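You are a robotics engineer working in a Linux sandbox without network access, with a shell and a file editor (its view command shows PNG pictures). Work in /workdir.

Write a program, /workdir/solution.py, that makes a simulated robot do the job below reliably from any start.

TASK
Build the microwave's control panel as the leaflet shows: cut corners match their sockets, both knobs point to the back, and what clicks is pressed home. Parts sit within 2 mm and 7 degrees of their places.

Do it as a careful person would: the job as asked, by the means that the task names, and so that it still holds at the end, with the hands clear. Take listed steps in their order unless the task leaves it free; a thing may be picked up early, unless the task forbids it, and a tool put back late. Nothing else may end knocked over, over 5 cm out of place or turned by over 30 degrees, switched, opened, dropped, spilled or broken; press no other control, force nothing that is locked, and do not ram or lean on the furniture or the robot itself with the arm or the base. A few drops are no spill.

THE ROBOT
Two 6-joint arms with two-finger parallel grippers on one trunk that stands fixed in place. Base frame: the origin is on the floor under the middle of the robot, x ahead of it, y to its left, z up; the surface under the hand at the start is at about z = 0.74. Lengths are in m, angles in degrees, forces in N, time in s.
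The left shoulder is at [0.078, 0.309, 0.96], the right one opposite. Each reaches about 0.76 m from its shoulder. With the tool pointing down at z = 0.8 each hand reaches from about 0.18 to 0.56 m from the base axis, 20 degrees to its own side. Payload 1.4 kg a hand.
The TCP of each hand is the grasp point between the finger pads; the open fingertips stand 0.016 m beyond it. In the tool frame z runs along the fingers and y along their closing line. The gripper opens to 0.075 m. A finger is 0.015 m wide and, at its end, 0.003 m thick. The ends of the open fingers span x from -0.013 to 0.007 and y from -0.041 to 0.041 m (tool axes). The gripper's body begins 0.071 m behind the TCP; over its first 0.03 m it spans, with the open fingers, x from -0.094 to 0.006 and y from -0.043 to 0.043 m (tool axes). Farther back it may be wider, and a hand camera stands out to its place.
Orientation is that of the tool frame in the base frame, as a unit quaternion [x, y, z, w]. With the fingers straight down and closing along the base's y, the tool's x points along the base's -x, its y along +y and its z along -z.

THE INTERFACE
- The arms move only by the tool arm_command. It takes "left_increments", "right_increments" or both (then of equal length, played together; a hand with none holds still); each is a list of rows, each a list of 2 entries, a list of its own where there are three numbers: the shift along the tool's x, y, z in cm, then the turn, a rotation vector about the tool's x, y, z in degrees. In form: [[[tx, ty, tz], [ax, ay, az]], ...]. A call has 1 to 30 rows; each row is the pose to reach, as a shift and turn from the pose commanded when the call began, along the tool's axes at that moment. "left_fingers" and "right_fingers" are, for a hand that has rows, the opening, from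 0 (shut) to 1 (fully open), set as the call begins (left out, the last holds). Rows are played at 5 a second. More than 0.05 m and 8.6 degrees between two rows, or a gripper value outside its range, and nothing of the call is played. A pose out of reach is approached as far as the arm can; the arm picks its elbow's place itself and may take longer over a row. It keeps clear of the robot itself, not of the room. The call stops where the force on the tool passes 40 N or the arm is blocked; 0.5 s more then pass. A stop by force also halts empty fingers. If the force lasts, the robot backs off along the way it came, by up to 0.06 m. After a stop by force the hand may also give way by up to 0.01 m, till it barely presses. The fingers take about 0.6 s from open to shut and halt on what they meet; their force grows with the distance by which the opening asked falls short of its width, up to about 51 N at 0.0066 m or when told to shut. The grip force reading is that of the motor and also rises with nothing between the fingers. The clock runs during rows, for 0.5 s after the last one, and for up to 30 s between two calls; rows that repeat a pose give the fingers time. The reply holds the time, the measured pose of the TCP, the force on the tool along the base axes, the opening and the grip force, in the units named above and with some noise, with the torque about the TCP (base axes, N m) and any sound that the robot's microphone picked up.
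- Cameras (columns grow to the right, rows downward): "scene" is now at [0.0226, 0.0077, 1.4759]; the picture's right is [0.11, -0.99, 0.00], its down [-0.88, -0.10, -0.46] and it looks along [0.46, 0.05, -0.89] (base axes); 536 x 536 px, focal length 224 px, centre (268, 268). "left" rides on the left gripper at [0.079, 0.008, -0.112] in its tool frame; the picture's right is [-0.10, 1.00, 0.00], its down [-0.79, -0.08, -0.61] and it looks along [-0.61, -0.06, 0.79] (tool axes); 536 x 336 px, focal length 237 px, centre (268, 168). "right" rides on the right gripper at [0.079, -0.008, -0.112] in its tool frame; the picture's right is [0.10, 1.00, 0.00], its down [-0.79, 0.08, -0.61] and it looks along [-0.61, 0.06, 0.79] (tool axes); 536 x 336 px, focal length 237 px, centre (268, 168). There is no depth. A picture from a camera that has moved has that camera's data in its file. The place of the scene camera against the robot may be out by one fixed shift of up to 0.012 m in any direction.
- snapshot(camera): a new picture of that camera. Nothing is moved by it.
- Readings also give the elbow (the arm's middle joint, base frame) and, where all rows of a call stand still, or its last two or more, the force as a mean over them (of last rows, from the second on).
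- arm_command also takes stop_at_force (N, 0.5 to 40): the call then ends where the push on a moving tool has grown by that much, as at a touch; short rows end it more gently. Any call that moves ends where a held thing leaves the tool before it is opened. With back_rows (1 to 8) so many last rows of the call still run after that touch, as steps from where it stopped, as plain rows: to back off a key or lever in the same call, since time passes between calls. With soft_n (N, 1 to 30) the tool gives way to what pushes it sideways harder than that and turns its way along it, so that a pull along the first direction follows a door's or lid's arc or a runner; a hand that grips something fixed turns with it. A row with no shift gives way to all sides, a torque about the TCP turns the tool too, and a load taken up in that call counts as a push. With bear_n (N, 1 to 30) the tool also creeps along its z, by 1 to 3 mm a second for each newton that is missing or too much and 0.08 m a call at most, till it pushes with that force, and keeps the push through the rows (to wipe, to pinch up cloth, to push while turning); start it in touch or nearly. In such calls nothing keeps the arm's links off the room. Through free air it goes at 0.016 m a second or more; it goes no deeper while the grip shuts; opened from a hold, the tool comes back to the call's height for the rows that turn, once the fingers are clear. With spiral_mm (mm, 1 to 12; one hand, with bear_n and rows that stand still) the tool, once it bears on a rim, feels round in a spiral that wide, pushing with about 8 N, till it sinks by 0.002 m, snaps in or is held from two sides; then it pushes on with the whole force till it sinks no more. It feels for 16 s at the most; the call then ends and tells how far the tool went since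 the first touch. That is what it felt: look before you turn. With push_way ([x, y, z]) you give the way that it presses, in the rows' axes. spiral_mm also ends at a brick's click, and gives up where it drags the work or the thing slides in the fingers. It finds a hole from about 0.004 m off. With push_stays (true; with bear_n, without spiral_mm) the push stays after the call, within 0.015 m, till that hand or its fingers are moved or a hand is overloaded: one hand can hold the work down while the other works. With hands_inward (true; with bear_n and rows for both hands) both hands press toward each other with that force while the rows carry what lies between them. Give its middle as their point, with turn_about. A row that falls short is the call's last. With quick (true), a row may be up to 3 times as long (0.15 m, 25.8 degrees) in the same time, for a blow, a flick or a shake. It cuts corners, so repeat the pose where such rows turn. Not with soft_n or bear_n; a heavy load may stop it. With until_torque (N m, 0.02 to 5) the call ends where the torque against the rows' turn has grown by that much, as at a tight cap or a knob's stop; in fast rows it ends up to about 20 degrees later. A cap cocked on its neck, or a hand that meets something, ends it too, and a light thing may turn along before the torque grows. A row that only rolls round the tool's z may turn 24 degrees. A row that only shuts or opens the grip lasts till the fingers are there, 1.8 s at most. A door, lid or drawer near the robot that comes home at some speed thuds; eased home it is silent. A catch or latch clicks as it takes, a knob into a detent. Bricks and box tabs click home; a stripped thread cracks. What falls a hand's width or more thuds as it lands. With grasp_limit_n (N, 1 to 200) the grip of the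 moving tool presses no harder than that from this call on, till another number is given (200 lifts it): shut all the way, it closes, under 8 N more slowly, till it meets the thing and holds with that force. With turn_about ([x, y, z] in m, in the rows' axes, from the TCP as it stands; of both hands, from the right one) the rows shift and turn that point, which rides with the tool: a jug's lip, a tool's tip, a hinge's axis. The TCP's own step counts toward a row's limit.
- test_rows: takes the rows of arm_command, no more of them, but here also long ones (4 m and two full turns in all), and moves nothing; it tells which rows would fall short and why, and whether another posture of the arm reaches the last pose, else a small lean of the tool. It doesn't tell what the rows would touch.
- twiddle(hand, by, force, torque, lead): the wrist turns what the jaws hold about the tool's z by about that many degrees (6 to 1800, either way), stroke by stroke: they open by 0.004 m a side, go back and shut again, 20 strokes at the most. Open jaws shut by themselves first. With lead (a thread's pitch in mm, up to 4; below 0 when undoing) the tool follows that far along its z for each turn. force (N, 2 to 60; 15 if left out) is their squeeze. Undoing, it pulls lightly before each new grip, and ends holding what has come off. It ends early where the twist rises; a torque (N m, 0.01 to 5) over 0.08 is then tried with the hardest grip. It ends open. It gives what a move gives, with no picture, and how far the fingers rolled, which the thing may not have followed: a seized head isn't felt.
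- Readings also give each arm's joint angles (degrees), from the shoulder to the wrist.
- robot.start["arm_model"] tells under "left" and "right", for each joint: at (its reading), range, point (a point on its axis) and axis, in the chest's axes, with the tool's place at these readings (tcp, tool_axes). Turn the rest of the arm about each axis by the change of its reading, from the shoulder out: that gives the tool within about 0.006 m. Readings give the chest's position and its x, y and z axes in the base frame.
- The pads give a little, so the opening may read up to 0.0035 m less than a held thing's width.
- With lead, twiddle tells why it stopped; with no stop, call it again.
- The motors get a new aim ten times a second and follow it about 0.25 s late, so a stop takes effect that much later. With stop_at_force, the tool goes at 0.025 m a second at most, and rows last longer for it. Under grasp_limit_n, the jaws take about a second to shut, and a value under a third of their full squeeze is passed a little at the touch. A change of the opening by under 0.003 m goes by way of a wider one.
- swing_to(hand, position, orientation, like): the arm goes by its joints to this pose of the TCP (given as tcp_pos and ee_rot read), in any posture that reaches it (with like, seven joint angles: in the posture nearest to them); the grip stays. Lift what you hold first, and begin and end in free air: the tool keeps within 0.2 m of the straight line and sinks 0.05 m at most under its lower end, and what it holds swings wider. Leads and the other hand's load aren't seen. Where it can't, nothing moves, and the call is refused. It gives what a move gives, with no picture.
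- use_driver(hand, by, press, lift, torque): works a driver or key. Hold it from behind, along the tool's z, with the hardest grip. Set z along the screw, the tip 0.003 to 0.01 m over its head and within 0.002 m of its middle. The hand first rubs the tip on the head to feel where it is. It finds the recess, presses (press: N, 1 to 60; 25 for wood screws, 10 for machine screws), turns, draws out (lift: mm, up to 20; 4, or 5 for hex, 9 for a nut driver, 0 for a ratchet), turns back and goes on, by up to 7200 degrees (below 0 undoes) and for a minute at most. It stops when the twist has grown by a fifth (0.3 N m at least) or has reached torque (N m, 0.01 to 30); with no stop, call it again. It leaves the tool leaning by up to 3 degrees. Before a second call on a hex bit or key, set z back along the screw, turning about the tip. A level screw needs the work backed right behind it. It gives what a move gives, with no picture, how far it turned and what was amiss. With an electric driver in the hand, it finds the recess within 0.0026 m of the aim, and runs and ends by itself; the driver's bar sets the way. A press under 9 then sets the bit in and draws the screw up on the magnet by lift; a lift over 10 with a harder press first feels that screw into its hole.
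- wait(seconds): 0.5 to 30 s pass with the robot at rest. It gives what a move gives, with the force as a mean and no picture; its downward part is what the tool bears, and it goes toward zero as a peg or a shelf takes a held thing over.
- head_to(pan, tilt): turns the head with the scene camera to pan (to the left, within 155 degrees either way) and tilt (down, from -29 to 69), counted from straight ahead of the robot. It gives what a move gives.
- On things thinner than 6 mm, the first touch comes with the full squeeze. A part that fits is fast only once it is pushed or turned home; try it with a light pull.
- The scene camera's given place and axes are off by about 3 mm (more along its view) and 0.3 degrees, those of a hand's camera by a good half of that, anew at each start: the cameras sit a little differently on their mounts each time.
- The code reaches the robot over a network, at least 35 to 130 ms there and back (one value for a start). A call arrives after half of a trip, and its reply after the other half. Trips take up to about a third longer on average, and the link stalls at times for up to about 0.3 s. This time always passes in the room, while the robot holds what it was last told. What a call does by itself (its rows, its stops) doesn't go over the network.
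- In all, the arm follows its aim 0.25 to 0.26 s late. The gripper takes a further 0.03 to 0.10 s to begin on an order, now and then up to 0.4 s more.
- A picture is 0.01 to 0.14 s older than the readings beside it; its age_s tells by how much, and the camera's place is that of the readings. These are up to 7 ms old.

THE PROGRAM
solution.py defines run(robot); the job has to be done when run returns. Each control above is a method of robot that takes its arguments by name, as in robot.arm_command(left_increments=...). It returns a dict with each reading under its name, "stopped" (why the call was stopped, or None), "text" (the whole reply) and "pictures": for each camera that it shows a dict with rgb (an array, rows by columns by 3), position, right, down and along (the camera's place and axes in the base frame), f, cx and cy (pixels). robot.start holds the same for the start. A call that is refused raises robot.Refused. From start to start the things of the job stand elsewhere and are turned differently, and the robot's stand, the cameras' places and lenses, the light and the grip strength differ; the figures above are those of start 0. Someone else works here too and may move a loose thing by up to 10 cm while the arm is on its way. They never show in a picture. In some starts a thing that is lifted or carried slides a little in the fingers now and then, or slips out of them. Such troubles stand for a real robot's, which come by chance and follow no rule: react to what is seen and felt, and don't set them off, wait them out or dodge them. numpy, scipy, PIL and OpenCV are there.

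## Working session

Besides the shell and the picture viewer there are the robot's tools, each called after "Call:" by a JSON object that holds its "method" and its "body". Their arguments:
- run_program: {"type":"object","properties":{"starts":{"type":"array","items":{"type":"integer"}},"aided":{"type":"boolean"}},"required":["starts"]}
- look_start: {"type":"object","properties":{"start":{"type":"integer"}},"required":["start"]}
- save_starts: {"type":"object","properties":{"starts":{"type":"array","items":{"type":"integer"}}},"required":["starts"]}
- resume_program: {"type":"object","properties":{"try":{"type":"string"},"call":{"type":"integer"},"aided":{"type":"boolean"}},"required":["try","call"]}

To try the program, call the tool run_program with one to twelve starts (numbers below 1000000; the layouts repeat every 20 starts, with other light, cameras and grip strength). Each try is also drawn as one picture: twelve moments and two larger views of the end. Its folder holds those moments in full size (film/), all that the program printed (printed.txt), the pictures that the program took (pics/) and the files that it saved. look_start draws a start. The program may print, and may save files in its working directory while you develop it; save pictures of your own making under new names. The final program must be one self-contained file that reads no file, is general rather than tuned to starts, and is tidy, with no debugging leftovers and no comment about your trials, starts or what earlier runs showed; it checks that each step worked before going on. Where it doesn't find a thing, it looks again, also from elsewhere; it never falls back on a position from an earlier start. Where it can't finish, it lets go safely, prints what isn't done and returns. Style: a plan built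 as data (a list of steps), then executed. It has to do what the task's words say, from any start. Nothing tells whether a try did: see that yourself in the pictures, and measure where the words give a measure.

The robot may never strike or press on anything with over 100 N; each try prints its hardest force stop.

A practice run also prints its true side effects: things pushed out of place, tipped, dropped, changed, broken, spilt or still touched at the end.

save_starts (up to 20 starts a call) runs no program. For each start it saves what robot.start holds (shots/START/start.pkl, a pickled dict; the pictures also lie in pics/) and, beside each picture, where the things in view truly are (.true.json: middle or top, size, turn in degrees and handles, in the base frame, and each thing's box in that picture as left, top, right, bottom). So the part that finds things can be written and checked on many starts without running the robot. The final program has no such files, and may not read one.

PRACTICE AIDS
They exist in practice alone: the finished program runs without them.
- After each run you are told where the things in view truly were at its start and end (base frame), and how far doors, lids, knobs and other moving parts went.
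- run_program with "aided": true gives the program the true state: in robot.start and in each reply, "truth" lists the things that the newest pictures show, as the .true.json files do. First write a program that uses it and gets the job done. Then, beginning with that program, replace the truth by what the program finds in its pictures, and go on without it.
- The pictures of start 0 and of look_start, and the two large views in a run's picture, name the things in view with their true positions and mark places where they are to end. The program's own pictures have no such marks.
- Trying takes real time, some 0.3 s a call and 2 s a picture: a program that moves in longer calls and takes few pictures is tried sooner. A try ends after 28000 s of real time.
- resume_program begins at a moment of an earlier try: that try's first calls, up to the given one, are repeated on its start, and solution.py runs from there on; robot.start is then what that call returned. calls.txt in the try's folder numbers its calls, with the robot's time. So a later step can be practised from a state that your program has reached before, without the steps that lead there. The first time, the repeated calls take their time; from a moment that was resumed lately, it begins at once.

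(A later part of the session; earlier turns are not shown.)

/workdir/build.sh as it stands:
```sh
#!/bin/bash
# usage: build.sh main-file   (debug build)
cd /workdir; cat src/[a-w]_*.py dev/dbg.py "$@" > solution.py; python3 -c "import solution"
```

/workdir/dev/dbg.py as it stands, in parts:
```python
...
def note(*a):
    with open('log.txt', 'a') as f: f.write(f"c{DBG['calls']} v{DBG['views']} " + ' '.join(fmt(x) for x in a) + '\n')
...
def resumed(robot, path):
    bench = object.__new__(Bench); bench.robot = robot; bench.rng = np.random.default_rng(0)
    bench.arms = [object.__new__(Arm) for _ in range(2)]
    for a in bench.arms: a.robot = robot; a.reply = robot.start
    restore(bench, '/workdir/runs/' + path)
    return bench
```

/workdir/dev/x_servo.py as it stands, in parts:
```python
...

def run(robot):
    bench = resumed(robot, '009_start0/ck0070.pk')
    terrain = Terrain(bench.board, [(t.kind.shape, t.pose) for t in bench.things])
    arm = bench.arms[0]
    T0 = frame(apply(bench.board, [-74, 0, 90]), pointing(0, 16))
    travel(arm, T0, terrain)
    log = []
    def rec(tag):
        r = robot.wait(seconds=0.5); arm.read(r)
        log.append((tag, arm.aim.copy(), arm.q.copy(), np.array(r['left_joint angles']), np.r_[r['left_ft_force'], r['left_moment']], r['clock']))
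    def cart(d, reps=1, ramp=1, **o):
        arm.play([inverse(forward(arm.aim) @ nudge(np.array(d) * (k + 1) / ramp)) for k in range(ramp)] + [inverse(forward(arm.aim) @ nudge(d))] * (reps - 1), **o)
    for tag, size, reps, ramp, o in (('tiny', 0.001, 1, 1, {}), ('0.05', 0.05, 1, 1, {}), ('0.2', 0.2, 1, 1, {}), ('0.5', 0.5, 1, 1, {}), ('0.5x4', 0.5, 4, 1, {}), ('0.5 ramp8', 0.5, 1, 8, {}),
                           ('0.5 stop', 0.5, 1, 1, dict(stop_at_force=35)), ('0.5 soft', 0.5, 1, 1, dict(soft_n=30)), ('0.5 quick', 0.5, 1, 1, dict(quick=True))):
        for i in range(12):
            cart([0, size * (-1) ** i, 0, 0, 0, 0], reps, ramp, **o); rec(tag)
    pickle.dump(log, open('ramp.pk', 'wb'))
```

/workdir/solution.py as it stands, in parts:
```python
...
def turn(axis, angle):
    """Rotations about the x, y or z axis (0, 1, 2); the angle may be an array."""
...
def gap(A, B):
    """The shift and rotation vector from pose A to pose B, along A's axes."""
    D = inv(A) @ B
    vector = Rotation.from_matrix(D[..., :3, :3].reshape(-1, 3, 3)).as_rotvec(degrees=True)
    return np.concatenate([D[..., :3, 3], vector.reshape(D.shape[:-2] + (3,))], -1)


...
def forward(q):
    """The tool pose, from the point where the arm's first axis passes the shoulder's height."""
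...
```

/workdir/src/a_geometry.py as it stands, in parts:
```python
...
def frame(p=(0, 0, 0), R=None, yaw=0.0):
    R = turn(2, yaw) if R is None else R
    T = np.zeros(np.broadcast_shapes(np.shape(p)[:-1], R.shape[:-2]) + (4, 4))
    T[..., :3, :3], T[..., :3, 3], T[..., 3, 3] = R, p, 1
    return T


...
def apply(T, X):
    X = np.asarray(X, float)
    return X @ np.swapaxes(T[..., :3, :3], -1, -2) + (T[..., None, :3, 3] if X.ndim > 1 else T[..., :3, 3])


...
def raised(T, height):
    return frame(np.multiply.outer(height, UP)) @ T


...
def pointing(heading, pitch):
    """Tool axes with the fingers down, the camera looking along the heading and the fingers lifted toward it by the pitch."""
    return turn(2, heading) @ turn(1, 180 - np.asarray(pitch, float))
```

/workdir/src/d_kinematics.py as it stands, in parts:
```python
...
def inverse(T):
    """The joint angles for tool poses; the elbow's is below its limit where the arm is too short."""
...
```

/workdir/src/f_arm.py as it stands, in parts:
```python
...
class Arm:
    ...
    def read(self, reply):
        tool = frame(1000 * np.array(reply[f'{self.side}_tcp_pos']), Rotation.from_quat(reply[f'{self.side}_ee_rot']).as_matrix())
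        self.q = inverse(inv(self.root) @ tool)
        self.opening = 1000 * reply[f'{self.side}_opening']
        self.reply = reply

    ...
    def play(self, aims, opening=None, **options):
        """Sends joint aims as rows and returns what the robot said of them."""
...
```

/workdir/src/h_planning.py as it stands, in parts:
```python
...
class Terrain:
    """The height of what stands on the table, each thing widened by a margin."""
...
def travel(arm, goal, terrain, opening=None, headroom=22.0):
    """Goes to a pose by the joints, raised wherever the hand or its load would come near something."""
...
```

```bash
cd /workdir; python3 - <<'E'
import pickle,numpy as np
from solution import *
np.set_printoptions(precision=2,suppress=True,linewidth=200)
L=pickle.load(open('runs/013_start0/ramp.pk','rb'))
for k in range(0,len(L),12):
    print(L[k][0],'Fx',np.array([l[4][0] for l in L[k:k+12]]),'j3',np.array([l[3][3] for l in L[k:k+12]]))
L=pickle.load(open('runs/012_start0/ramp.pk','rb'))
for l in L[76:150:1]: print(l[0],l[1][:4]-L[0][2][:4],l[3][[0,1,3,4,5,6]],l[4],forward(l[2])[:3,3]-forward(l[1])[:3,3],gap(forward(l[1]),forward(l[2]))[3:],round(l[5],1))
E
```

```text
tiny Fx [-8.9 -3.5 -4.3 -3.9 -3.3  0.7 -1.7 -1.  -0.8 -0.4 -1.6 -1.9] j3 [47.6 47.2 47.1 47.1 47.1 47.2 47.2 47.2 47.2 47.2 47.1 47.1]
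0.05 Fx [-1.4 -1.3 -0.8 -1.  -0.4 -3.3 -4.  -2.5  0.5  0.5  1.1 -3.4] j3 [47.1 47.1 47.1 47.1 47.1 47.  47.  47.  47.2 47.2 47.2 47. ]
0.2 Fx [-4.3 -3.  -1.8 -1.8 -3.  -2.4 -3.  -2.5 -1.6 -0.8 -2.8 -2.7] j3 [47.  47.  47.  47.  46.9 46.9 46.9 46.9 46.9 47.  46.9 46.9]
0.5 Fx [-1.7 -2.4 -0.9  0.1 -0.7  0.4 -1.2  1.   0.  -0.4 -0.3 -2. ] j3 [46.9 46.9 46.9 47.  47.  47.  47.  47.  47.  47.  47.  46.9]
0.5x4 Fx [ 2.   1.1  0.5 -1.5 -0.7 -0.8  0.  -1.8 -1.9 -0.8  1.1 -1.5] j3 [47.1 47.  47.  47.  47.  47.  47.  46.9 46.9 46.9 47.  46.9]
0.5 ramp8 Fx [-1.1 -1.2  0.6  0.2 -0.7 -2.1 -0.9  0.7  2.  -2.7  0.  -0.3] j3 [46.9 46.9 46.9 47.2 47.2 47.1 47.1 47.1 47.2 47.1 47.2 47.1]
0.5 stop Fx [ 2.3 -0.1  1.2  0.   1.7  0.1 -0.5  0.5  0.5  0.3  1.  -3.3] j3 [47.2 47.2 47.2 47.2 47.2 47.2 47.2 47.2 47.2 47.2 47.2 47.1]
0.5 soft Fx [-2.3 -2.  -2.4 -2.  -1.7 -1.6 -0.5 -1.7 -0.2 -0.8 -0.9 -1.3] j3 [47.1 47.1 47.1 47.  47.  47.  47.1 47.  47.  47.  47.  47. ]
0.5 quick Fx [-0.8 -0.4 -0.3 -2.9 -1.9 -2.2 -0.3 -0.1 -0.1 -2.7  1.2 -2.1] j3 [47.  47.  47.  46.9 46.9 46.9 47.  47.  47.  46.9 47.  46.9]
j2+ [-0.57  0.7  -1.37  0.23] [28.8 59.  47.1 62.4 97.2 30.2] [ 6.  -3.5 -0.9] [-2.76  0.85 -8.03] [-0.51  0.93  0.2 ] 215.8
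j2+ [-0.57  0.7  -1.23  0.23] [28.7 58.9 47.3 62.4 97.2 30.2] [ 3.9 -2.9  0.1] [-1.92  0.66 -6.78] [-0.44  0.81  0.18] 216.6
j2+ [-0.57  0.7  -1.09  0.23] [28.8 58.5 48.1 62.1 97.2 30.2] [ 4.4 -3.   0.2] [-2.88  0.86 -6.33] [-0.37  0.69  0.16] 217.3
j2+ [-0.57  0.7  -0.95  0.23] [28.6 58.6 48.  62.1 97.1 30.2] [ 4.8 -2.8  0.7] [-1.84  1.67 -5.78] [-0.3   0.68  0.15] 218.1
j2+ [-0.57  0.7  -0.81  0.23] [28.7 58.4 48.5 61.8 97.1 30.2] [ 7.  -3.9  0.1] [-2.    1.17 -6.03] [-0.23  0.56  0.13] 218.9
j2+ [-0.57  0.7  -0.67  0.23] [28.7 58.5 48.4 62.3 97.2 30.2] [-1.9  1.9 -0.8] [-3.06  1.67 -6.08] [-0.51  0.78  0.16] 219.7
j2+ [-0.57  0.7  -0.53  0.23] [28.7 58.5 48.5 62.2 97.2 30.2] [ 1.8 -0.7 -0.7] [-2.61  1.37 -5.24] [-0.32  0.66  0.12] 220.5
j2+ [-0.57  0.7  -0.39  0.23] [28.7 58.4 48.6 62.2 97.2 30.2] [ 3.2 -1.3 -0.3] [-2.06  0.97 -4.6 ] [-0.25  0.54  0.11] 221.3
j2+ [-0.57  0.7  -0.25  0.23] [28.6 58.3 49.2 61.8 97.2 30.2] [-1.   0.3 -0.3] [-2.62  2.07 -6.36] [-0.3   0.66  0.11] 222.0
j2+ [-0.57  0.7  -0.11  0.23] [28.7 58.2 49.7 61.6 97.2 30.2] [-1.4  0.9 -1.1] [-3.37  1.17 -6.42] [-0.22  0.65  0.2 ] 223.0
j2+ [-0.57  0.7   0.03  0.23] [28.7 58.1 49.7 61.6 97.2 30.2] [ 0.4 -0.5 -1.2] [-2.71  0.87 -5.48] [-0.15  0.53  0.18] 223.8
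j2+ [-0.57  0.7   0.17  0.23] [28.8 58.2 49.7 61.7 97.3 30.2] [-0.8  0.9 -0.4] [-2.46  0.67 -4.94] [-0.31  0.29  0.19] 224.6
j2+ [-0.57  0.7   0.31  0.23] [28.7 58.2 49.4 62.2 97.2 30.2] [-4.9  3.7 -0.7] [-2.61  1.16 -3.71] [-0.26  0.51  0.06] 225.3
j2+ [-0.57  0.7   0.45  0.23] [28.7 58.2 49.4 62.2 97.3 30.2] [-3.2  1.5 -0.4] [-1.95  0.76 -2.87] [-0.18  0.28  0.05] 226.1
j2+ [-0.57  0.7   0.59  0.23] [28.8 58.1 49.5 62.1 97.3 30.2] [ 4.  -1.9  0.7] [-1.4   0.45 -1.94] [-0.11  0.16  0.03] 226.9
j2+ [-0.57  0.7   0.73  0.23] [28.7 58.2 49.4 62.3 97.3 30.2] [-2.5  1.6 -1.1] [-1.04  0.65 -1.61] [-0.05  0.15  0.01] 227.7
j2- [-0.57  0.7   0.59  0.23] [28.8 58.2 49.4 62.3 97.3 30.2] [-0.7  1.5 -0.7] [-1.7   0.55 -2.14] [-0.1   0.27  0.14] 228.5
j2- [-0.57  0.7   0.45  0.23] [28.7 58.3 49.  62.6 97.3 30.2] [-3.9  1.9 -0.5] [-1.95  0.96 -1.57] [-0.17  0.39  0.16] 229.2
j2- [-0.57  0.7   0.31  0.23] [28.7 58.2 49.2 61.9 97.3 30.2] [-1.3  0.7 -0.5] [-0.31  0.56 -2.11] [-0.02  0.05  0.03] 230.0
j2- [-0.57  0.7   0.17  0.23] [28.7 58.3 49.1 62.2 97.3 30.2] [-2.6  2.2 -1.5] [-1.66  0.67 -2.84] [-0.19  0.41  0.18] 230.8
j2- [-0.57  0.7   0.03  0.23] [28.8 58.3 48.2 62.7 97.3 30.2] [-3.7  1.6 -1.2] [-1.21 -0.03 -0.48] [-0.15  0.29  0.18] 231.6
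j2- [-0.57  0.7  -0.11  0.23] [28.7 58.2 47.8 62.7 97.3 30.2] [ 5.1 -2.3  0.4] [ 0.73 -0.03  1.78] [ 0.12 -0.15  0.04] 232.5
j2- [-0.57  0.7  -0.25  0.23] [28.8 58.2 48.3 62.4 97.3 30.2] [ 2.2 -0.9  1.1] [-1.32 -0.13 -1.16] [-0.07  0.19  0.07] 233.3
j2- [-0.57  0.7  -0.39  0.23] [28.7 58.3 48.2 62.5 97.3 30.2] [-1.5  1.5  0.1] [-1.76  0.27 -1.9 ] [-0.14  0.31  0.09] 234.1
j2- [-0.57  0.7  -0.53  0.23] [28.7 58.3 48.1 62.5 97.3 30.2] [-2.7  1.3 -0.1] [-2.21  0.57 -2.24] [-0.21  0.43  0.11] 234.9
j2- [-0.57  0.7  -0.67  0.23] [28.7 58.2 48.2 62.1 97.2 30.2] [ 2.2 -1.1 -0.6] [-1.46  0.47 -2.38] [-0.16  0.33  0.11] 235.7
j2- [-0.57  0.7  -0.81  0.23] [28.6 58.3 48.1 62.2 97.2 30.2] [ 2.2 -0.9 -0.1] [-1.5   1.27 -3.23] [-0.23  0.45  0.13] 236.4
j2- [-0.57  0.7  -0.95  0.23] [28.8 58.3 47.9 62.3 97.2 30.2] [-3.4  2.8 -0.5] [-2.34  0.37 -3.48] [-0.3   0.57  0.15] 237.2
j2- [-0.57  0.7  -1.09  0.23] [28.7 58.3 48.  62.1 97.2 30.2] [-1.4  1.3  0. ] [-2.38  0.86 -3.93] [-0.25  0.46  0.15] 238.0
j2- [-0.57  0.7  -1.23  0.23] [28.7 58.3 48.  62.1 97.2 30.2] [-0.7 -0.2 -1.5] [-2.92  0.86 -4.38] [-0.32  0.58  0.17] 238.8
j2- [-0.57  0.7  -1.37  0.23] [28.7 58.4 47.5 62.3 97.2 30.2] [-2.8  1.5 -1. ] [-2.26  0.75 -3.83] [-0.27  0.59  0.17] 239.5
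j2- [-0.57  0.7  -1.51  0.23] [28.7 58.3 47.2 62.4 97.2 30.2] [ 0.8 -0.6 -0.2] [-2.1   0.75 -2.58] [-0.22  0.47  0.17] 240.3
j2- [-0.57  0.7  -1.65  0.23] [28.7 58.4 47.1 62.5 97.2 30.2] [-2.8  1.6 -0.6] [-2.34  1.44 -3.24] [-0.31  0.59  0.08] 241.1
j2- [-0.57  0.7  -1.79  0.23] [28.6 58.4 46.9 62.5 97.2 30.2] [-4.6  1.9 -0.4] [-1.77  1.83 -3.09] [-0.39  0.48 -0.02] 241.8
j2- [-0.57  0.7  -1.93  0.23] [28.7 58.4 46.5 62.6 97.2 30.2] [-2.9  2.8 -0.5] [-1.8   0.92 -2.55] [-0.33  0.61  0.1 ] 242.6
j2- [-0.57  0.7  -2.07  0.23] [28.7 58.3 46.7 62.2 97.2 30.2] [ 4.1 -1.9  0.6] [-1.54  0.62 -2.71] [-0.17  0.39  0.08] 243.4
j3+ [-0.57  0.7  -2.07  0.33] [28.7 58.3 46.8 62.2 97.2 30.2] [ 3.7 -2.  -0.1] [-1.26  0.51 -2.98] [-0.12  0.3   0.07] 244.2
j3+ [-0.57  0.7  -2.07  0.43] [28.7 58.3 46.7 62.4 97.2 30.2] [-0.2  1.2 -0.7] [-1.49  0.61 -3.15] [-0.18  0.33  0.07] 244.9
j3+ [-0.57  0.7  -2.07  0.53] [28.7 58.3 46.7 62.4 97.2 30.2] [ 0.2 -0.3  0.2] [-1.01  0.3  -3.02] [-0.13  0.24  0.06] 245.7
j3+ [-0.57  0.7  -2.07  0.63] [28.7 58.3 46.8 62.3 97.2 30.2] [ 3.3 -2.6 -0.2] [-0.84 -0.   -2.89] [-0.08  0.16  0.05] 246.5
j3+ [-0.57  0.7  -2.07  0.73] [28.7 58.2 47.8 62.1 97.2 30.2] [-1.4  0.6 -0.7] [-2.77  1.29 -6.36] [-0.25  0.52  0.18] 247.3
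j3+ [-0.57  0.7  -2.07  0.83] [28.7 58.1 47.8 62.1 97.2 30.2] [ 1.9 -0.5  0. ] [-2.29  0.99 -6.14] [-0.2   0.44  0.17] 248.0
j3+ [-0.57  0.7  -2.07  0.93] [28.7 58.1 47.8 62.  97.2 30.2] [ 2.5 -0.8  0.2] [-1.92  0.88 -6.11] [-0.15  0.35  0.15] 248.8
j3+ [-0.57  0.7  -2.07  1.03] [28.7 58.2 46.9 63.3 97.2 30.2] [ 1.7 -0.6 -0.7] [-2.95  1.18 -3.08] [-0.34  0.62  0.17] 249.6
j3+ [-0.57  0.7  -2.07  1.13] [28.7 58.2 47.  63.2 97.2 30.2] [ 1.5 -2.1  0.3] [-2.57  1.07 -3.06] [-0.29  0.53  0.16] 250.4
j3+ [-0.57  0.7  -2.07  1.23] [28.7 58.2 47.  63.2 97.2 30.2] [ 1.8 -0.8 -0.4] [-2.2   0.97 -3.13] [-0.24  0.44  0.15] 251.2
j3+ [-0.57  0.7  -2.07  1.33] [28.8 58.1 47.  63.1 97.2 30.2] [ 3.1 -2.2  0. ] [-2.12  0.26 -3.01] [-0.19  0.36  0.13] 251.9
j3+ [-0.57  0.7  -2.07  1.43] [28.8 58.3 46.7 63.8 97.3 30.2] [-3.4  1.8 -1.5] [-2.95  0.66 -2.59] [-0.26  0.5   0.14] 252.7
j3+ [-0.57  0.7  -2.07  1.53] [28.8 58.3 46.7 63.8 97.2 30.2] [-1.9  2.1 -1.3] [-2.57  0.35 -2.47] [-0.21  0.41  0.12] 253.5
j3+ [-0.57  0.7  -2.07  1.63] [28.8 58.2 46.7 63.8 97.2 30.2] [-1.4  1.9 -0.5] [-2.1   0.45 -2.34] [-0.16  0.33  0.11] 254.3
j3+ [-0.57  0.7  -2.07  1.73] [28.8 58.2 46.8 63.7 97.2 30.2] [ 1.9 -0.9 -0.1] [-1.73  0.04 -2.22] [-0.11  0.24  0.1 ] 255.0
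j3+ [-0.57  0.7  -2.07  1.83] [28.8 58.3 46.7 63.8 97.3 30.2] [-2.4  1.7 -0.3] [-1.65  0.34 -2.4 ] [-0.17  0.27  0.1 ] 255.8
j3- [-0.57  0.7  -2.07  1.73] [28.8 58.2 46.7 63.8 97.3 30.2] [-2.3  0.9 -0.2] [-2.13  0.34 -2.32] [-0.11  0.35  0.1 ] 256.6
j3- [-0.57  0.7  -2.07  1.63] [28.8 58.3 46.3 64.1 97.3 30.2] [-3.6  1.8 -0.5] [-1.8   0.55 -1.04] [-0.16  0.33  0.11] 257.4
j3- [-0.57  0.7  -2.07  1.53] [28.8 58.3 46.3 64.1 97.3 30.2] [-3.5  2.4 -0.9] [-2.07  0.65 -0.97] [-0.21  0.41  0.12] 258.1
j3- [-0.57  0.7  -2.07  1.43] [28.7 58.1 46.9 63.2 97.2 30.2] [ 4.1 -0.6  1.3] [-1.15  0.36 -2.19] [-0.02  0.16  0.11] 258.9
j3- [-0.57  0.7  -2.07  1.33] [28.8 58.2 46.8 63.2 97.2 30.2] [ 1.5 -0.5  0.8] [-1.62 -0.34 -2.31] [-0.19  0.25  0.13] 259.7
j3- [-0.57  0.7  -2.07  1.23] [28.8 58.2 46.8 63.2 97.2 30.2] [-0.3 -0.5 -0.6] [-1.9  -0.03 -2.33] [-0.11  0.33  0.25] 260.5
j3- [-0.57  0.7  -2.07  1.13] [28.8 58.3 46.7 63.3 97.2 30.2] [-1.9  1.1 -1.2] [-2.07  0.37 -2.36] [-0.17  0.42  0.15] 261.2
j3- [-0.57  0.7  -2.07  1.03] [28.8 58.3 46.7 63.3 97.2 30.2] [-1.3  1.9 -0.7] [-2.45  0.58 -2.28] [-0.22  0.5   0.16] 262.0
j3- [-0.57  0.7  -2.07  0.93] [28.8 58.2 46.8 62.9 97.2 30.2] [ 3.3 -2.   0.6] [-1.62 -0.12 -2.01] [-0.04  0.24  0.14] 262.8
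j3- [-0.57  0.7  -2.07  0.83] [28.7 58.3 46.6 63.  97.2 30.2] [-1.9  0.4 -0.9] [-1.79  0.29 -2.14] [-0.09  0.33  0.15] 263.6
j3- [-0.57  0.7  -2.07  0.73] [28.7 58.3 46.6 62.9 97.2 30.2] [-1.1  1.7 -0.7] [-2.07  0.59 -2.16] [-0.14  0.41  0.16] 264.4
j3- [-0.57  0.7  -2.07  0.63] [28.6 58.4 46.1 63.2 97.2 30.2] [-6.6  3.9 -1.2] [-0.84  0.9  -0.69] [-0.2   0.38  0.06] 265.1
j3- [-0.57  0.7  -2.07  0.53] [28.7 58.3 46.1 63.1 97.2 30.2] [-3.4  2.1 -0.5] [-1.51  0.4  -0.32] [-0.25  0.36  0.08] 265.9
j3- [-0.57  0.7  -2.07  0.43] [28.7 58.2 46.1 62.8 97.3 30.2] [ 4.2 -2.4  1. ] [-0.09  0.51  0.75] [-0.08 -0.02 -0.06] 266.8
j3- [-0.57  0.7  -2.07  0.33] [28.7 58.2 46.2 62.8 97.3 30.2] [ 2.6 -2.   1.1] [-1.06  0.41  0.12] [-0.21  0.19  0.2 ] 267.6
j3- [-0.57  0.7  -2.07  0.23] [28.8 58.3 46.  62.9 97.3 30.2] [-2.5  2.7 -0.6] [-1.54  0.52 -0.01] [-0.26  0.39  0.21] 268.4
j3- [-0.57  0.7  -2.07  0.13] [28.8 58.3 46.  62.9 97.3 30.2] [-3.4  1.9 -0.2] [-1.91  0.62  0.06] [-0.31  0.47  0.23] 269.1
j3- [-0.57  0.7  -2.07  0.03] [28.7 58.2 46.4 62.2 97.3 30.2] [ 2.4 -1.9  0.7] [-0.58  0.43 -0.67] [-0.03  0.1   0.08] 269.9
j3- [-0.57  0.7  -2.07 -0.07] [28.7 58.2 46.4 62.2 97.3 30.2] [ 2.7 -1.7 -0.3] [-0.96  0.73 -0.71] [-0.08  0.18  0.09] 270.7
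j3- [-0.57  0.7  -2.07 -0.17] [28.7 58.3 46.3 62.3 97.3 30.2] [-0.7  0.  -0.5] [-1.33  0.83 -0.74] [-0.13  0.27  0.1 ] 271.4
still [-0.57  0.7  -2.07 -0.17] [28.7 58.3 46.3 62.3 97.3 30.2] [0.  0.6 0.6] [-1.33  0.83 -0.74] [-0.13  0.27  0.1 ] 272.2
still [-0.57  0.7  -2.07 -0.17] [28.7 58.3 46.3 62.3 97.3 30.2] [0.  0.4 0.5] [-1.33  0.73 -0.74] [-0.13  0.27  0.1 ] 273.0
```

```bash
cd /workdir; python3 - <<'E'
s=open('dev/x_survey.py').read()
head=s[:s.index('def run(robot)')]
open('dev/x_servo.py','w').write(head+'''
def run(robot):
    bench = resumed(robot, '009_start0/ck0070.pk')
    terrain = Terrain(bench.board, [(t.kind.shape, t.pose) for t in bench.things])
    arm = bench.arms[0]
    T0 = frame(apply(bench.board, [-74, 0, 90]), pointing(0, 16))
    travel(arm, T0, terrain)
    B = forward(arm.aim)
    log = []
    rng = np.random.default_rng(1)
    def rec(tag):
        r = arm.reply
        log.append((tag, arm.aim.copy(), arm.q.copy(), np.array(r['left_joint angles']), np.r_[r['left_ft_force'], r['left_moment']], r['clock']))
    for tag, hs, o in (('one', [0], {}), ('one+rep', [0, 0, 0], {}), ('five', [20, 15, 10, 5, 0], {}), ('ease', [20, 12, 6, 3, 1.2, 0.4, 0], {}), ('slow', list(range(24, -1, -1)), {}), ('stop', [0], dict(stop_at_force=35))):
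        for i in range(12):
            P = frame(np.r_[rng.normal(0, 1.0, 2) * (i > 3), 0]) @ B
            arm.play([inverse(raised(P, 25))]); rec(tag + ' up')
            arm.play([inverse(raised(P, h)) for h in hs], **o); rec(tag)
    for axis in (2, 0):
        for sgn in (-1, 1):
            for i in range(30):
                arm.play([inverse(frame(np.eye(3)[axis] * sgn * 0.6) @ forward(arm.aim))]); rec(f'ramp{axis}')
    pickle.dump(log, open('ramp.pk', 'wb'))
''')
E
./build.sh dev/x_servo.py
```

```text
(no output)
```

Call:
{"method": "resume_program", "body": {"try": "009_start0", "call": 70}}

```text
start 0: the program ran to its end; ended at 457 s after 265 calls; force stops 0; side effects: none; picture: runs/014_start0/film.png
truly, at the start (base frame, m): power selector middle [0.571, 0.163, 0.758], turned -176.0 degrees; clockwork timer middle [0.347, 0.347, 0.758], turned -66.0 degrees; stop keycap middle [0.683, 0.011, 0.751], turned 75.0 degrees; start keycap middle [0.553, -0.163, 0.751], turned 163.0 degrees; door plunger middle [0.375, -0.255, 0.756], turned -137.0 degrees; display module middle [0.496, 0.216, 0.749], turned -107.0 degrees; relay middle [0.37, 0.099, 0.748], turned -9.0 degrees; buzzer middle [0.342, 0.18, 0.747], turned -49.0 degrees; line fuse middle [0.502, 0.342, 0.755], turned -62.0 degrees; microswitch middle [0.383, -0.164, 0.748], turned -18.0 degrees; fascia middle [0.618, -0.048, 0.748], turned -90.0 degrees; display bezel middle [0.754, -0.238, 0.746], turned -159.0 degrees; small knob middle [0.278, -0.018, 0.749], turned -98.0 degrees; large knob middle [0.547, -0.353, 0.749], turned -42.0 degrees; grooved block middle [0.502, 0.342, 0.747], turned -62.0 degrees
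truly, at the end (base frame, m): power selector middle [0.571, 0.163, 0.758], turned -176.0 degrees; clockwork timer middle [0.347, 0.347, 0.758], turned -66.0 degrees; start keycap middle [0.553, -0.163, 0.751], turned 163.0 degrees; door plunger middle [0.375, -0.255, 0.756], turned -137.0 degrees; display module middle [0.496, 0.216, 0.749], turned -107.0 degrees; relay middle [0.37, 0.099, 0.748], turned -9.0 degrees; line fuse middle [0.502, 0.342, 0.755], turned -62.0 degrees; microswitch middle [0.49, -0.234, 0.748], turned 51.0 degrees; fascia middle [0.618, -0.048, 0.748], turned -90.0 degrees; display bezel middle [0.754, -0.238, 0.746], turned -159.0 degrees; small knob middle [0.278, -0.018, 0.749], turned -98.0 degrees; large knob middle [0.547, -0.353, 0.749], turned -42.0 degrees; grooved block middle [0.502, 0.342, 0.747], turned -62.0 degrees; leaflet middle [0.829, 0.028, 0.873], turned -86.0 degrees
```

```bash
cd /workdir; python3 - <<'E'
import pickle,numpy as np
from solution import *
np.set_printoptions(precision=2,suppress=True,linewidth=200)
L=pickle.load(open('runs/014_start0/ramp.pk','rb'))
for tag in ('one','one+rep','five','ease','slow','stop','one up','slow up'):
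    E=np.array([np.r_[forward(l[2])[:3,3]-forward(l[1])[:3,3],l[1]-l[2]] for l in L if l[0]==tag])
    print(tag,'mean',E.mean(0),'std same',E[1:4].std(0),'std',E[4:].std(0))
R=[l for l in L if l[0].startswith('ramp')]
A=np.array([np.r_[forward(l[1])[:3,3]/5,l[1][1:4]] for l in R]);Q=np.array([np.r_[forward(l[2])[:3,3]/5,l[2][1:4]] for l in R])
im=np.full((900,1050,3),255,'u1')
for j in range(6):
    y0=75+150*j
    for D,c in ((A,(200,120,0)),(Q,(0,0,200))):
        p=np.c_[20+np.arange(len(D))*8,y0-(D[:,j]-A[:,j].mean())*22].astype('i4')
        cv2.polylines(im,[p],False,c,1,cv2.LINE_AA)
        for x in p: cv2.circle(im,tuple(map(int,x)),2,c,-1)
cv2.imwrite('/tmp/z.png',im)
E
```

```text
one mean [ 0.42 -0.77  5.8  -0.11  0.95 -0.52  0.29 -0.54 -0.24] std same [0.85 0.65 1.7  0.04 0.18 0.65 0.4  0.06 0.04] std [0.59 0.96 2.23 0.08 0.11 0.45 0.28 0.05 0.11]
one+rep mean [-0.31 -1.    4.13 -0.04  0.75 -0.51  0.25 -0.52 -0.16] std same [0.61 0.49 1.68 0.02 0.12 0.59 0.38 0.03 0.01] std [0.82 0.64 2.61 0.06 0.25 0.61 0.37 0.05 0.09]
five mean [-1.88 -0.32  0.94 -0.02  0.91 -1.52  0.81 -0.46 -0.07] std same [0.74 0.61 1.65 0.03 0.03 0.37 0.18 0.02 0.01] std [0.69 0.72 2.1  0.04 0.35 0.49 0.29 0.04 0.08]
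ease mean [-2.08  0.08  1.26 -0.03  1.16 -1.92  1.02 -0.43 -0.07] std same [0.45 0.76 1.39 0.04 0.03 0.35 0.19 0.04 0.02] std [0.48 0.62 2.14 0.05 0.23 0.13 0.1  0.02 0.09]
slow mean [-2.4   0.57  0.55 -0.05  1.26 -2.27  1.23 -0.37 -0.05] std same [0.29 0.37 0.42 0.05 0.03 0.07 0.03 0.03 0.01] std [0.48 0.71 1.9  0.05 0.22 0.16 0.09 0.04 0.1 ]
stop mean [-1.92  0.71  1.75 -0.07  1.52 -2.51  1.44 -0.34 -0.09] std same [0.54 0.59 0.82 0.06 0.07 0.31 0.17 0.06 0.03] std [0.8  0.84 2.   0.08 0.22 0.39 0.2  0.04 0.07]
one up mean [-2.48  0.87 -3.76 -0.11  0.82 -2.4   1.37 -0.54 -0.26] std same [0.45 0.61 0.64 0.03 0.14 0.39 0.17 0.06 0.08] std [0.67 0.97 1.42 0.11 0.21 0.46 0.26 0.06 0.08]
slow up mean [-4.93  1.97 -9.52 -0.05  1.14 -4.3   2.45 -0.39 -0.06] std same [1.93 0.57 2.69 0.04 0.06 0.63 0.15 0.02 0.02] std [1.43 1.05 3.39 0.05 0.31 0.9  0.48 0.05 0.1 ]
```

View /tmp/z.png

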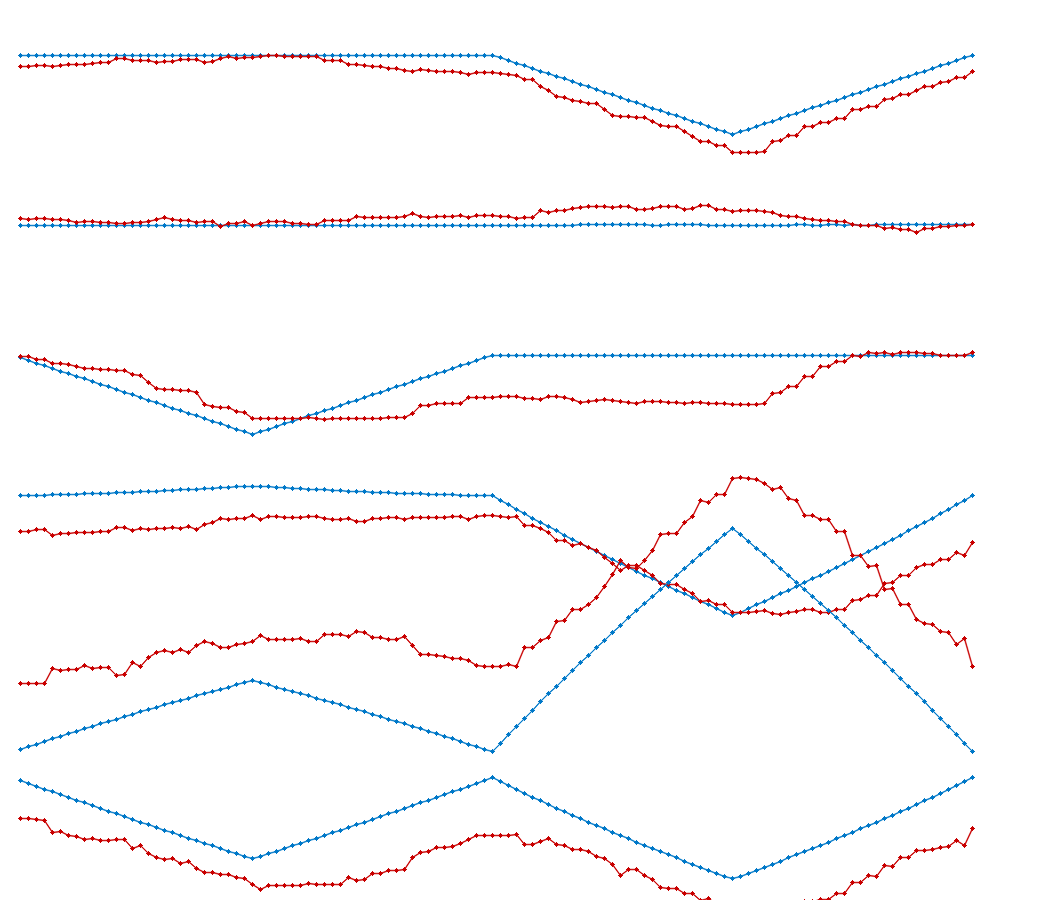

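```bash
cd /workdir; python3 - <<'E'
import pickle,numpy as np
from solution import *
np.set_printoptions(precision=1,suppress=True,linewidth=250)
L=pickle.load(open('runs/014_start0/ramp.pk','rb'))
for tag in ('one','one+rep','five','ease','slow','stop'):
    for u in (' up',''):
        S=[l for l in L if l[0]==tag+u]
        E=np.array([np.r_[turn(2,-l[1][0])@(forward(l[2])[:3,3]-forward(l[1])[:3,3]),l[1]-l[2]] for l in S])
        print(tag+u); print('  rad',E[:,0],' j2',E[:,4],'\n  tan',E[:,1],' j3',E[:,5],'\n  z  ',E[:,2],' j4',E[:,6], '\n  Fr',np.array([(turn(2,-l[1][0])@l[4][:3])[0] for l in S]),'Fz',np.array([l[4][2] for l in S]))
E
```

```text
one up
  rad [-3.1 -2.7 -1.5 -1.1 -2.4 -2.6 -2.6 -3.3 -3.5 -2.5 -4.1 -1.7]  j2 [1.2 1.  0.8 0.6 0.7 0.7 0.6 0.6 1.  0.5 1.  1.1] 
  tan [ 1.6  0.4 -0.4 -0.2 -0.8 -0.6  0.8 -0.5 -0.5 -0.4 -1.4 -2.8]  j3 [-2.7 -2.3 -1.9 -1.4 -2.2 -2.3 -2.  -2.6 -3.3 -2.2 -3.3 -2.6] 
  z   [-2.5 -2.2 -2.1 -0.8 -3.9 -4.4 -4.1 -6.2 -5.9 -5.1 -6.4 -1.8]  j4 [1.5 1.2 1.2 0.8 1.3 1.3 1.1 1.5 1.9 1.3 1.8 1.6] 
  Fr [-4.  -4.9 -5.  -5.1 -6.6 -4.8 -6.7 -2.2 -3.5 -3.2 -6.6 -0.9] Fz [-2.4 -1.5 -0.7 -1.4 -1.6 -0.2 -0.8 -1.3 -2.2 -1.5 -2.  -0.7]
one
  rad [ 0.3  1.8  2.1 -0.2  0.6  0.4  0.7 -0.   0.9 -0.7  0.3  2.6]  j2 [1.1 1.2 0.8 1.2 1.  0.9 0.8 0.7 1.  0.8 1.1 0.9] 
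  tan [ 1.1 -0.  -0.7 -0.2 -0.5 -0.7  0.4 -0.3 -1.1 -0.4 -1.1 -2.2]  j3 [-0.4 -0.6  0.4 -1.2 -0.4 -0.4 -0.3 -1.  -0.6 -1.1 -0.9  0.4] 
  z   [7.3 7.7 8.7 4.7 6.3 5.7 4.9 1.8 5.8 2.1 5.1 9.3]  j4 [ 0.1  0.5 -0.3  0.6  0.2  0.1  0.2  0.7  0.4  0.6  0.5 -0.2] 
  Fr [ 4.2  4.5 -2.9  3.5  2.9  1.4 -0.5  2.9  4.4  4.3 -0.2  1.8] Fz [ 1.5  1.4  0.5  0.8  1.   0.8 -0.2  0.5  1.3  1.   0.8  2.3]
one+rep up
  rad [-3.5 -0.9 -2.  -2.2 -4.3 -1.1 -2.6 -3.  -4.3 -2.7 -5.  -2.2]  j2 [0.7 0.4 0.5 0.6 0.1 0.6 1.  0.7 0.3 0.8 0.7 0.4] 
  tan [-1.2 -0.8 -0.8 -0.2 -0.7 -1.3  0.1 -1.  -0.3 -1.4 -1.8 -0.1]  j3 [-2.3 -0.7 -1.4 -1.9 -2.5 -1.3 -2.6 -2.3 -2.3 -2.6 -3.6 -1.3] 
  z   [ -4.4   0.1  -2.3  -3.2 -10.1  -1.3  -3.2  -4.7  -7.7  -4.7 -10.6  -2.3]  j4 [1.1 0.4 0.7 1.  1.3 0.8 1.5 1.3 1.1 1.6 2.  0.5] 
  Fr [-7.5 -5.3  1.7 -5.3 -1.4 -5.  -3.9 -4.5 -2.9 -1.4 -3.6 -8.6] Fz [-2.  -1.5 -0.2 -1.  -2.2 -1.5 -1.5 -0.6 -1.8 -0.9 -1.6 -1.7]
one+rep
  rad [ 1.5  2.1  1.   0.2 -0.7  1.8  0.6 -0.5 -0.5 -1.1 -1.1 -0.7]  j2 [0.6 0.7 0.8 0.9 0.2 0.7 0.8 1.  0.5 0.9 0.9 1. ] 
  tan [-1.3 -0.8 -0.5 -0.4 -1.4 -1.9 -0.2 -1.2 -1.2 -1.2 -1.  -1.1]  j3 [ 0.4  0.6 -0.1 -0.9 -0.6  0.4 -0.1 -1.  -0.7 -1.4 -1.5 -1.2] 
  z   [ 7.1  8.3  6.4  4.2 -0.7  7.5  6.   3.8  1.1  1.3  0.9  3.4]  j4 [-0.3 -0.4 -0.   0.5  0.4 -0.3 -0.   0.4  0.4  0.8  0.9  0.6] 
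  Fr [ 2.1  1.1  1.8  2.7  3.8 -1.   2.3  3.2  2.6  3.   2.9  3.1] Fz [2.1 2.4 1.3 0.8 0.5 0.6 1.6 1.  0.7 0.3 1.4 1.8]
five up
  rad [-6.  -2.6 -3.1 -4.5 -1.9 -5.5 -4.1 -4.8 -5.7 -4.2 -5.8 -3. ]  j2 [0.9 0.5 0.7 0.7 1.  0.4 0.7 0.6 1.  0.5 0.4 1.2] 
  tan [-0.6 -0.6 -1.2 -1.2 -1.2 -0.8 -2.6 -0.7 -1.7 -0.8 -0.6 -1.3]  j3 [-3.9 -2.2 -3.1 -3.1 -2.8 -3.6 -3.4 -3.4 -4.2 -3.2 -3.5 -3.1] 
  z   [ -9.7  -5.6  -7.3  -7.5  -3.9 -13.   -9.2 -10.5 -10.6 -10.1 -12.6  -3.5]  j4 [2.  1.3 1.9 1.6 1.8 2.1 2.  2.  2.3 1.9 1.9 1.7] 
  Fr [ 1.1 -8.  -4.  -6.1  0.7 -0.6 -3.4 -2.3 -3.  -6.6  5.2 -7.1] Fz [-0.9 -1.7 -1.  -2.1 -1.2 -0.6 -1.7 -1.8 -1.7 -1.8  0.1 -1.5]
five
  rad [-0.4  0.3 -2.  -1.  -1.  -2.7 -1.  -3.5 -1.1 -1.1 -2.1 -2.5]  j2 [0.9 0.8 0.8 0.8 1.3 0.6 0.8 0.8 1.1 0.9 0.5 1.6] 
  tan [-1.7 -1.4 -0.9 -1.3 -1.6 -0.9 -1.6 -0.6 -0.7 -1.5 -1.  -1. ]  j3 [-1.2 -0.4 -1.3 -1.2 -2.1 -1.7 -1.3 -2.1 -1.7 -1.3 -1.4 -2.8] 
  z   [ 2.3  4.8  0.9  1.9  1.7 -2.6  1.4 -3.   2.3  1.9 -2.   1.4]  j4 [0.7 0.2 0.5 0.6 1.3 0.8 0.7 1.1 1.  0.6 0.7 1.5] 
  Fr [5.8 1.7 1.4 2.7 4.9 2.8 3.3 4.1 6.6 1.2 2.  2.7] Fz [1.6 0.5 0.6 0.9 0.6 0.2 1.2 0.  0.5 1.1 1.1 1.3]
ease up
  rad [-6.8 -5.9 -5.1 -3.4 -5.8 -4.7 -2.3 -3.7 -5.  -4.6 -3.7 -3.8]  j2 [1.  1.  0.9 0.8 1.2 0.7 0.9 0.8 1.1 1.3 1.  1.8] 
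  tan [-0.1 -1.2 -0.2 -0.9 -1.4 -0.2 -1.3 -0.  -2.2 -1.3 -0.9  0.3]  j3 [-4.7 -4.1 -3.7 -3.  -4.2 -3.5 -2.9 -3.2 -4.4 -4.4 -3.6 -4.5] 
  z   [-12.6  -9.8  -9.2  -6.7  -8.5  -9.6  -5.4  -7.5 -10.   -8.4  -7.6  -4.6]  j4 [2.5 2.2 2.  1.7 2.1 2.  1.8 1.9 2.6 2.6 2.2 2.6] 
  Fr [-5.5 -0.7 -5.5 -5.8 -6.3 -2.6 -4.9 -3.7 -4.8 -4.  -3.6 -5.1] Fz [-2.6 -1.8 -2.7 -1.1 -1.3 -2.3 -1.3 -1.  -1.3 -0.8 -1.4 -1. ]
ease
  rad [-2.3 -1.7 -1.5 -3.2 -1.8 -3.  -1.2 -1.9 -1.4 -1.  -2.1 -1.2]  j2 [1.1 1.1 1.  1.1 1.2 0.9 1.4 0.9 1.2 1.3 1.2 1.6] 
  tan [-1.7 -1.2 -1.3 -0.3 -1.1 -0.4 -1.5 -1.  -0.6 -1.5 -0.5 -0.1]  j3 [-1.9 -1.8 -1.5 -2.4 -1.9 -2.1 -1.9 -1.7 -1.9 -1.9 -2.1 -1.8] 
  z   [ 0.6  1.4  2.  -1.2  1.4 -2.3  2.9  0.1  1.4  2.6  0.5  5.5]  j4 [0.9 1.  0.8 1.2 1.  1.1 1.1 0.9 1.1 1.1 1.2 0.9] 
  Fr [ 3.9  2.6  2.1 -2.1 -2.   2.4  2.1  3.4 -0.7  1.   0.   0.2] Fz [1.2 1.5 1.1 0.3 0.2 0.6 1.1 0.5 0.6 1.4 0.5 2. ]
slow up
  rad [-4.  -5.7 -5.6 -1.5 -4.4 -6.1 -5.2 -4.9 -9.4 -5.1 -7.5 -3.9]  j2 [0.9 1.  1.1 1.  1.4 1.  1.7 0.8 1.4 1.5 1.  0.9] 
  tan [-0.7 -1.1 -0.8 -0.1 -0.6  0.3 -1.2 -0.8 -0.3 -0.4 -0.5 -1.1]  j3 [-3.5 -4.1 -4.3 -2.9 -4.3 -4.4 -5.  -3.5 -6.6 -4.4 -4.8 -3.6] 
  z   [ -8.2 -10.3  -9.9  -4.4  -7.1 -11.1  -8.2  -9.4 -17.5  -6.9 -13.2  -8.3]  j4 [2.  2.3 2.4 2.  2.5 2.4 2.9 2.  3.7 2.4 2.5 2.2] 
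  Fr [-4.3  0.1 -3.4 -4.2 -3.8 -6.6 -6.1 -1.9 -4.1 -0.5 -5.9 -4.9] Fz [-1.4 -1.  -3.  -0.5 -0.8 -1.6 -1.1 -1.1 -1.8 -0.7 -2.5 -1.7]
slow
  rad [-3.2 -1.7 -1.8 -1.3 -2.2 -3.  -1.6 -3.4 -2.1 -2.  -3.7 -2.5]  j2 [1.1 1.1 1.1 1.2 1.5 1.2 1.6 0.9 1.3 1.6 1.3 1.2] 
  tan [-0.8 -1.4 -0.5 -0.6 -1.6 -0.1 -0.8 -0.5 -0.4 -0.8  0.2 -0.5]  j3 [-2.4 -1.8 -1.9 -1.8 -2.5 -2.5 -2.3 -2.3 -2.3 -2.5 -2.7 -2.3] 
  z   [-1.4  1.1  1.1  2.   1.5 -0.8  3.7 -2.6  1.2  2.  -1.3 -0.1]  j4 [1.2 1.  1.1 1.  1.4 1.3 1.2 1.2 1.2 1.4 1.4 1.2] 
  Fr [ 3.5  1.7  1.7  1.2  1.9  5.6  1.   3.5  2.3 -0.6 -4.3  2.5] Fz [ 0.4  1.   1.2  0.8  0.4  1.1  0.   0.3  2.   0.3 -0.1 -0.2]
stop up
  rad [-4.  -4.  -4.3 -4.4 -4.8 -4.6 -4.5 -4.3 -4.6 -4.9 -5.5 -3.8]  j2 [1.5 1.3 1.3 1.4 1.4 1.3 1.4 1.6 1.7 1.6 0.7 1.3] 
  tan [-0.7 -0.1 -0.4 -0.3 -0.6 -1.4 -1.3 -0.6  0.4  0.  -0.4  0.4]  j3 [-4.3 -3.9 -4.2 -4.2 -4.5 -4.4 -4.5 -4.5 -4.7 -4.7 -3.8 -3.9] 
  z   [ -6.6  -6.4  -7.4  -6.9  -8.6  -9.   -8.6  -6.3  -6.4  -7.4 -11.2  -6.4]  j4 [2.6 2.3 2.5 2.4 2.7 2.7 2.8 2.7 2.8 2.8 2.1 2.3] 
  Fr [-4.9  1.1  0.1 -4.8 -1.5 -4.8  1.2 -6.9 -3.3 -5.2 -5.1 -0.8] Fz [-0.2 -1.2 -0.1 -2.2 -0.7 -2.1 -1.2 -1.6 -1.2 -1.2 -1.2 -1.3]
stop
  rad [-2.2 -2.6 -1.2 -1.5 -2.9 -2.8 -0.9 -0.2 -2.4 -2.2 -3.  -2.4]  j2 [1.7 1.6 1.4 1.5 1.4 1.4 1.3 1.5 1.7 1.9 1.2 1.7] 
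  tan [-0.4 -0.4 -1.1  0.3 -0.7 -1.2 -0.9 -0.6  1.   0.4  0.3 -0.2]  j3 [-2.6 -2.7 -1.9 -2.3 -2.9 -2.6 -2.  -1.9 -2.9 -2.7 -2.5 -3. ] 
  z   [ 2.5  1.6  3.6  2.7 -1.1 -0.1  2.2  4.5  1.6  3.6 -1.5  1.1]  j4 [1.4 1.5 1.1 1.4 1.7 1.5 1.3 1.2 1.7 1.4 1.4 1.8] 
  Fr [ 2.1  1.4  2.1  5.   1.   3.1  3.7 -1.4 -1.7  2.2  6.6  1.9] Fz [ 1.2  0.4  1.6  0.6  1.5  0.8  0.9  1.6  0.3  0.2 -0.3  0.5]
```

```bash
cd /workdir; python3 - <<'E'
s=open('dev/x_survey.py').read()
head=s[:s.index('def run(robot)')]
open('dev/x_servo.py','w').write(head+'''
def run(robot):
    bench = resumed(robot, '009_start0/ck0070.pk')
    terrain = Terrain(bench.board, [(t.kind.shape, t.pose) for t in bench.things])
    arm = bench.arms[0]
    T0 = frame(apply(bench.board, [-74, 0, 90]), pointing(0, 25))
    travel(arm, T0, terrain)
    def rec(tag):
        r = arm.reply
        note(tag, r['clock'], 'lag', arm.aim - arm.q, 'err', turn(2, -arm.q[0]) @ (forward(arm.q)[:3, 3] - forward(arm.aim)[:3, 3]), np.array(r['left_joint angles']), np.array(r['left_ft_force']))
    def swing(q):
        T = arm.root @ forward(q)
        r = robot.swing_to(hand='left', position=(T[:3, 3] / 1000).tolist(), orientation=Rotation.from_matrix(T[:3, :3]).as_quat().tolist(), like=list(arm.reply['left_joint angles']))
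        arm.read(r); arm.aim = q.copy()
    rec('arrived')
    for i in range(3):
        swing(arm.aim); rec('swing same')
    q0 = arm.aim.copy()
    for amp in (0.3, 2, 7):
        for i in range(8):
            arm.play([arm.aim + np.eye(6)[5] * amp * (-1) ** i]); rec(f'j6 {amp}')
    swing(q0); rec('swing same')
    for i in range(10):
        swing(q0 + np.array([1, 2, 2, 2, 2, 2]) * (i % 2 - 1)); rec('swing')
    for i in range(10):
        arm.play(np.linspace(arm.aim, q0 + np.array([1, 2, 2, 2, 2, 2]) * (i % 2 - 1), 5)[1:]); rec('rows')
    for i in range(24):
        swing(arm.aim - np.eye(6)[3] * 0.1); rec('swing j4')
''')
E
./build.sh dev/x_servo.py
```

```text
(no output)
```

Call:
{"method": "resume_program", "body": {"try": "009_start0", "call": 70}}

```text
start 0: the program ran to its end; ended at 216 s after 73 calls; force stops 0; side effects: none; picture: runs/015_start0/film.png
truly, at the start (base frame, m): power selector middle [0.571, 0.163, 0.758], turned -176.0 degrees; clockwork timer middle [0.347, 0.347, 0.758], turned -66.0 degrees; stop keycap middle [0.683, 0.011, 0.751], turned 75.0 degrees; start keycap middle [0.553, -0.163, 0.751], turned 163.0 degrees; door plunger middle [0.375, -0.255, 0.756], turned -137.0 degrees; display module middle [0.496, 0.216, 0.749], turned -107.0 degrees; relay middle [0.37, 0.099, 0.748], turned -9.0 degrees; buzzer middle [0.342, 0.18, 0.747], turned -49.0 degrees; line fuse middle [0.502, 0.342, 0.755], turned -62.0 degrees; microswitch middle [0.383, -0.164, 0.748], turned -18.0 degrees; fascia middle [0.618, -0.048, 0.748], turned -90.0 degrees; display bezel middle [0.754, -0.238, 0.746], turned -159.0 degrees; small knob middle [0.278, -0.018, 0.749], turned -98.0 degrees; large knob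 middle [0.547, -0.353, 0.749], turned -42.0 degrees; grooved block middle [0.502, 0.342, 0.747], turned -62.0 degrees
truly, at the end (base frame, m): power selector middle [0.571, 0.163, 0.758], turned -176.0 degrees; clockwork timer middle [0.347, 0.347, 0.758], turned -66.0 degrees; start keycap middle [0.553, -0.163, 0.751], turned 163.0 degrees; door plunger middle [0.375, -0.255, 0.756], turned -137.0 degrees; display module middle [0.496, 0.216, 0.749], turned -107.0 degrees; relay middle [0.37, 0.099, 0.748], turned -9.0 degrees; line fuse middle [0.502, 0.342, 0.755], turned -62.0 degrees; microswitch middle [0.49, -0.234, 0.748], turned 51.0 degrees; fascia middle [0.618, -0.048, 0.748], turned -90.0 degrees; display bezel middle [0.754, -0.238, 0.746], turned -159.0 degrees; small knob middle [0.278, -0.018, 0.749], turned -98.0 degrees; large knob middle [0.547, -0.353, 0.749], turned -42.0 degrees; leaflet middle [0.829, 0.028, 0.873], turned -86.0 degrees; grooved block middle [0.502, 0.342, 0.747], turned -62.0 degrees
```

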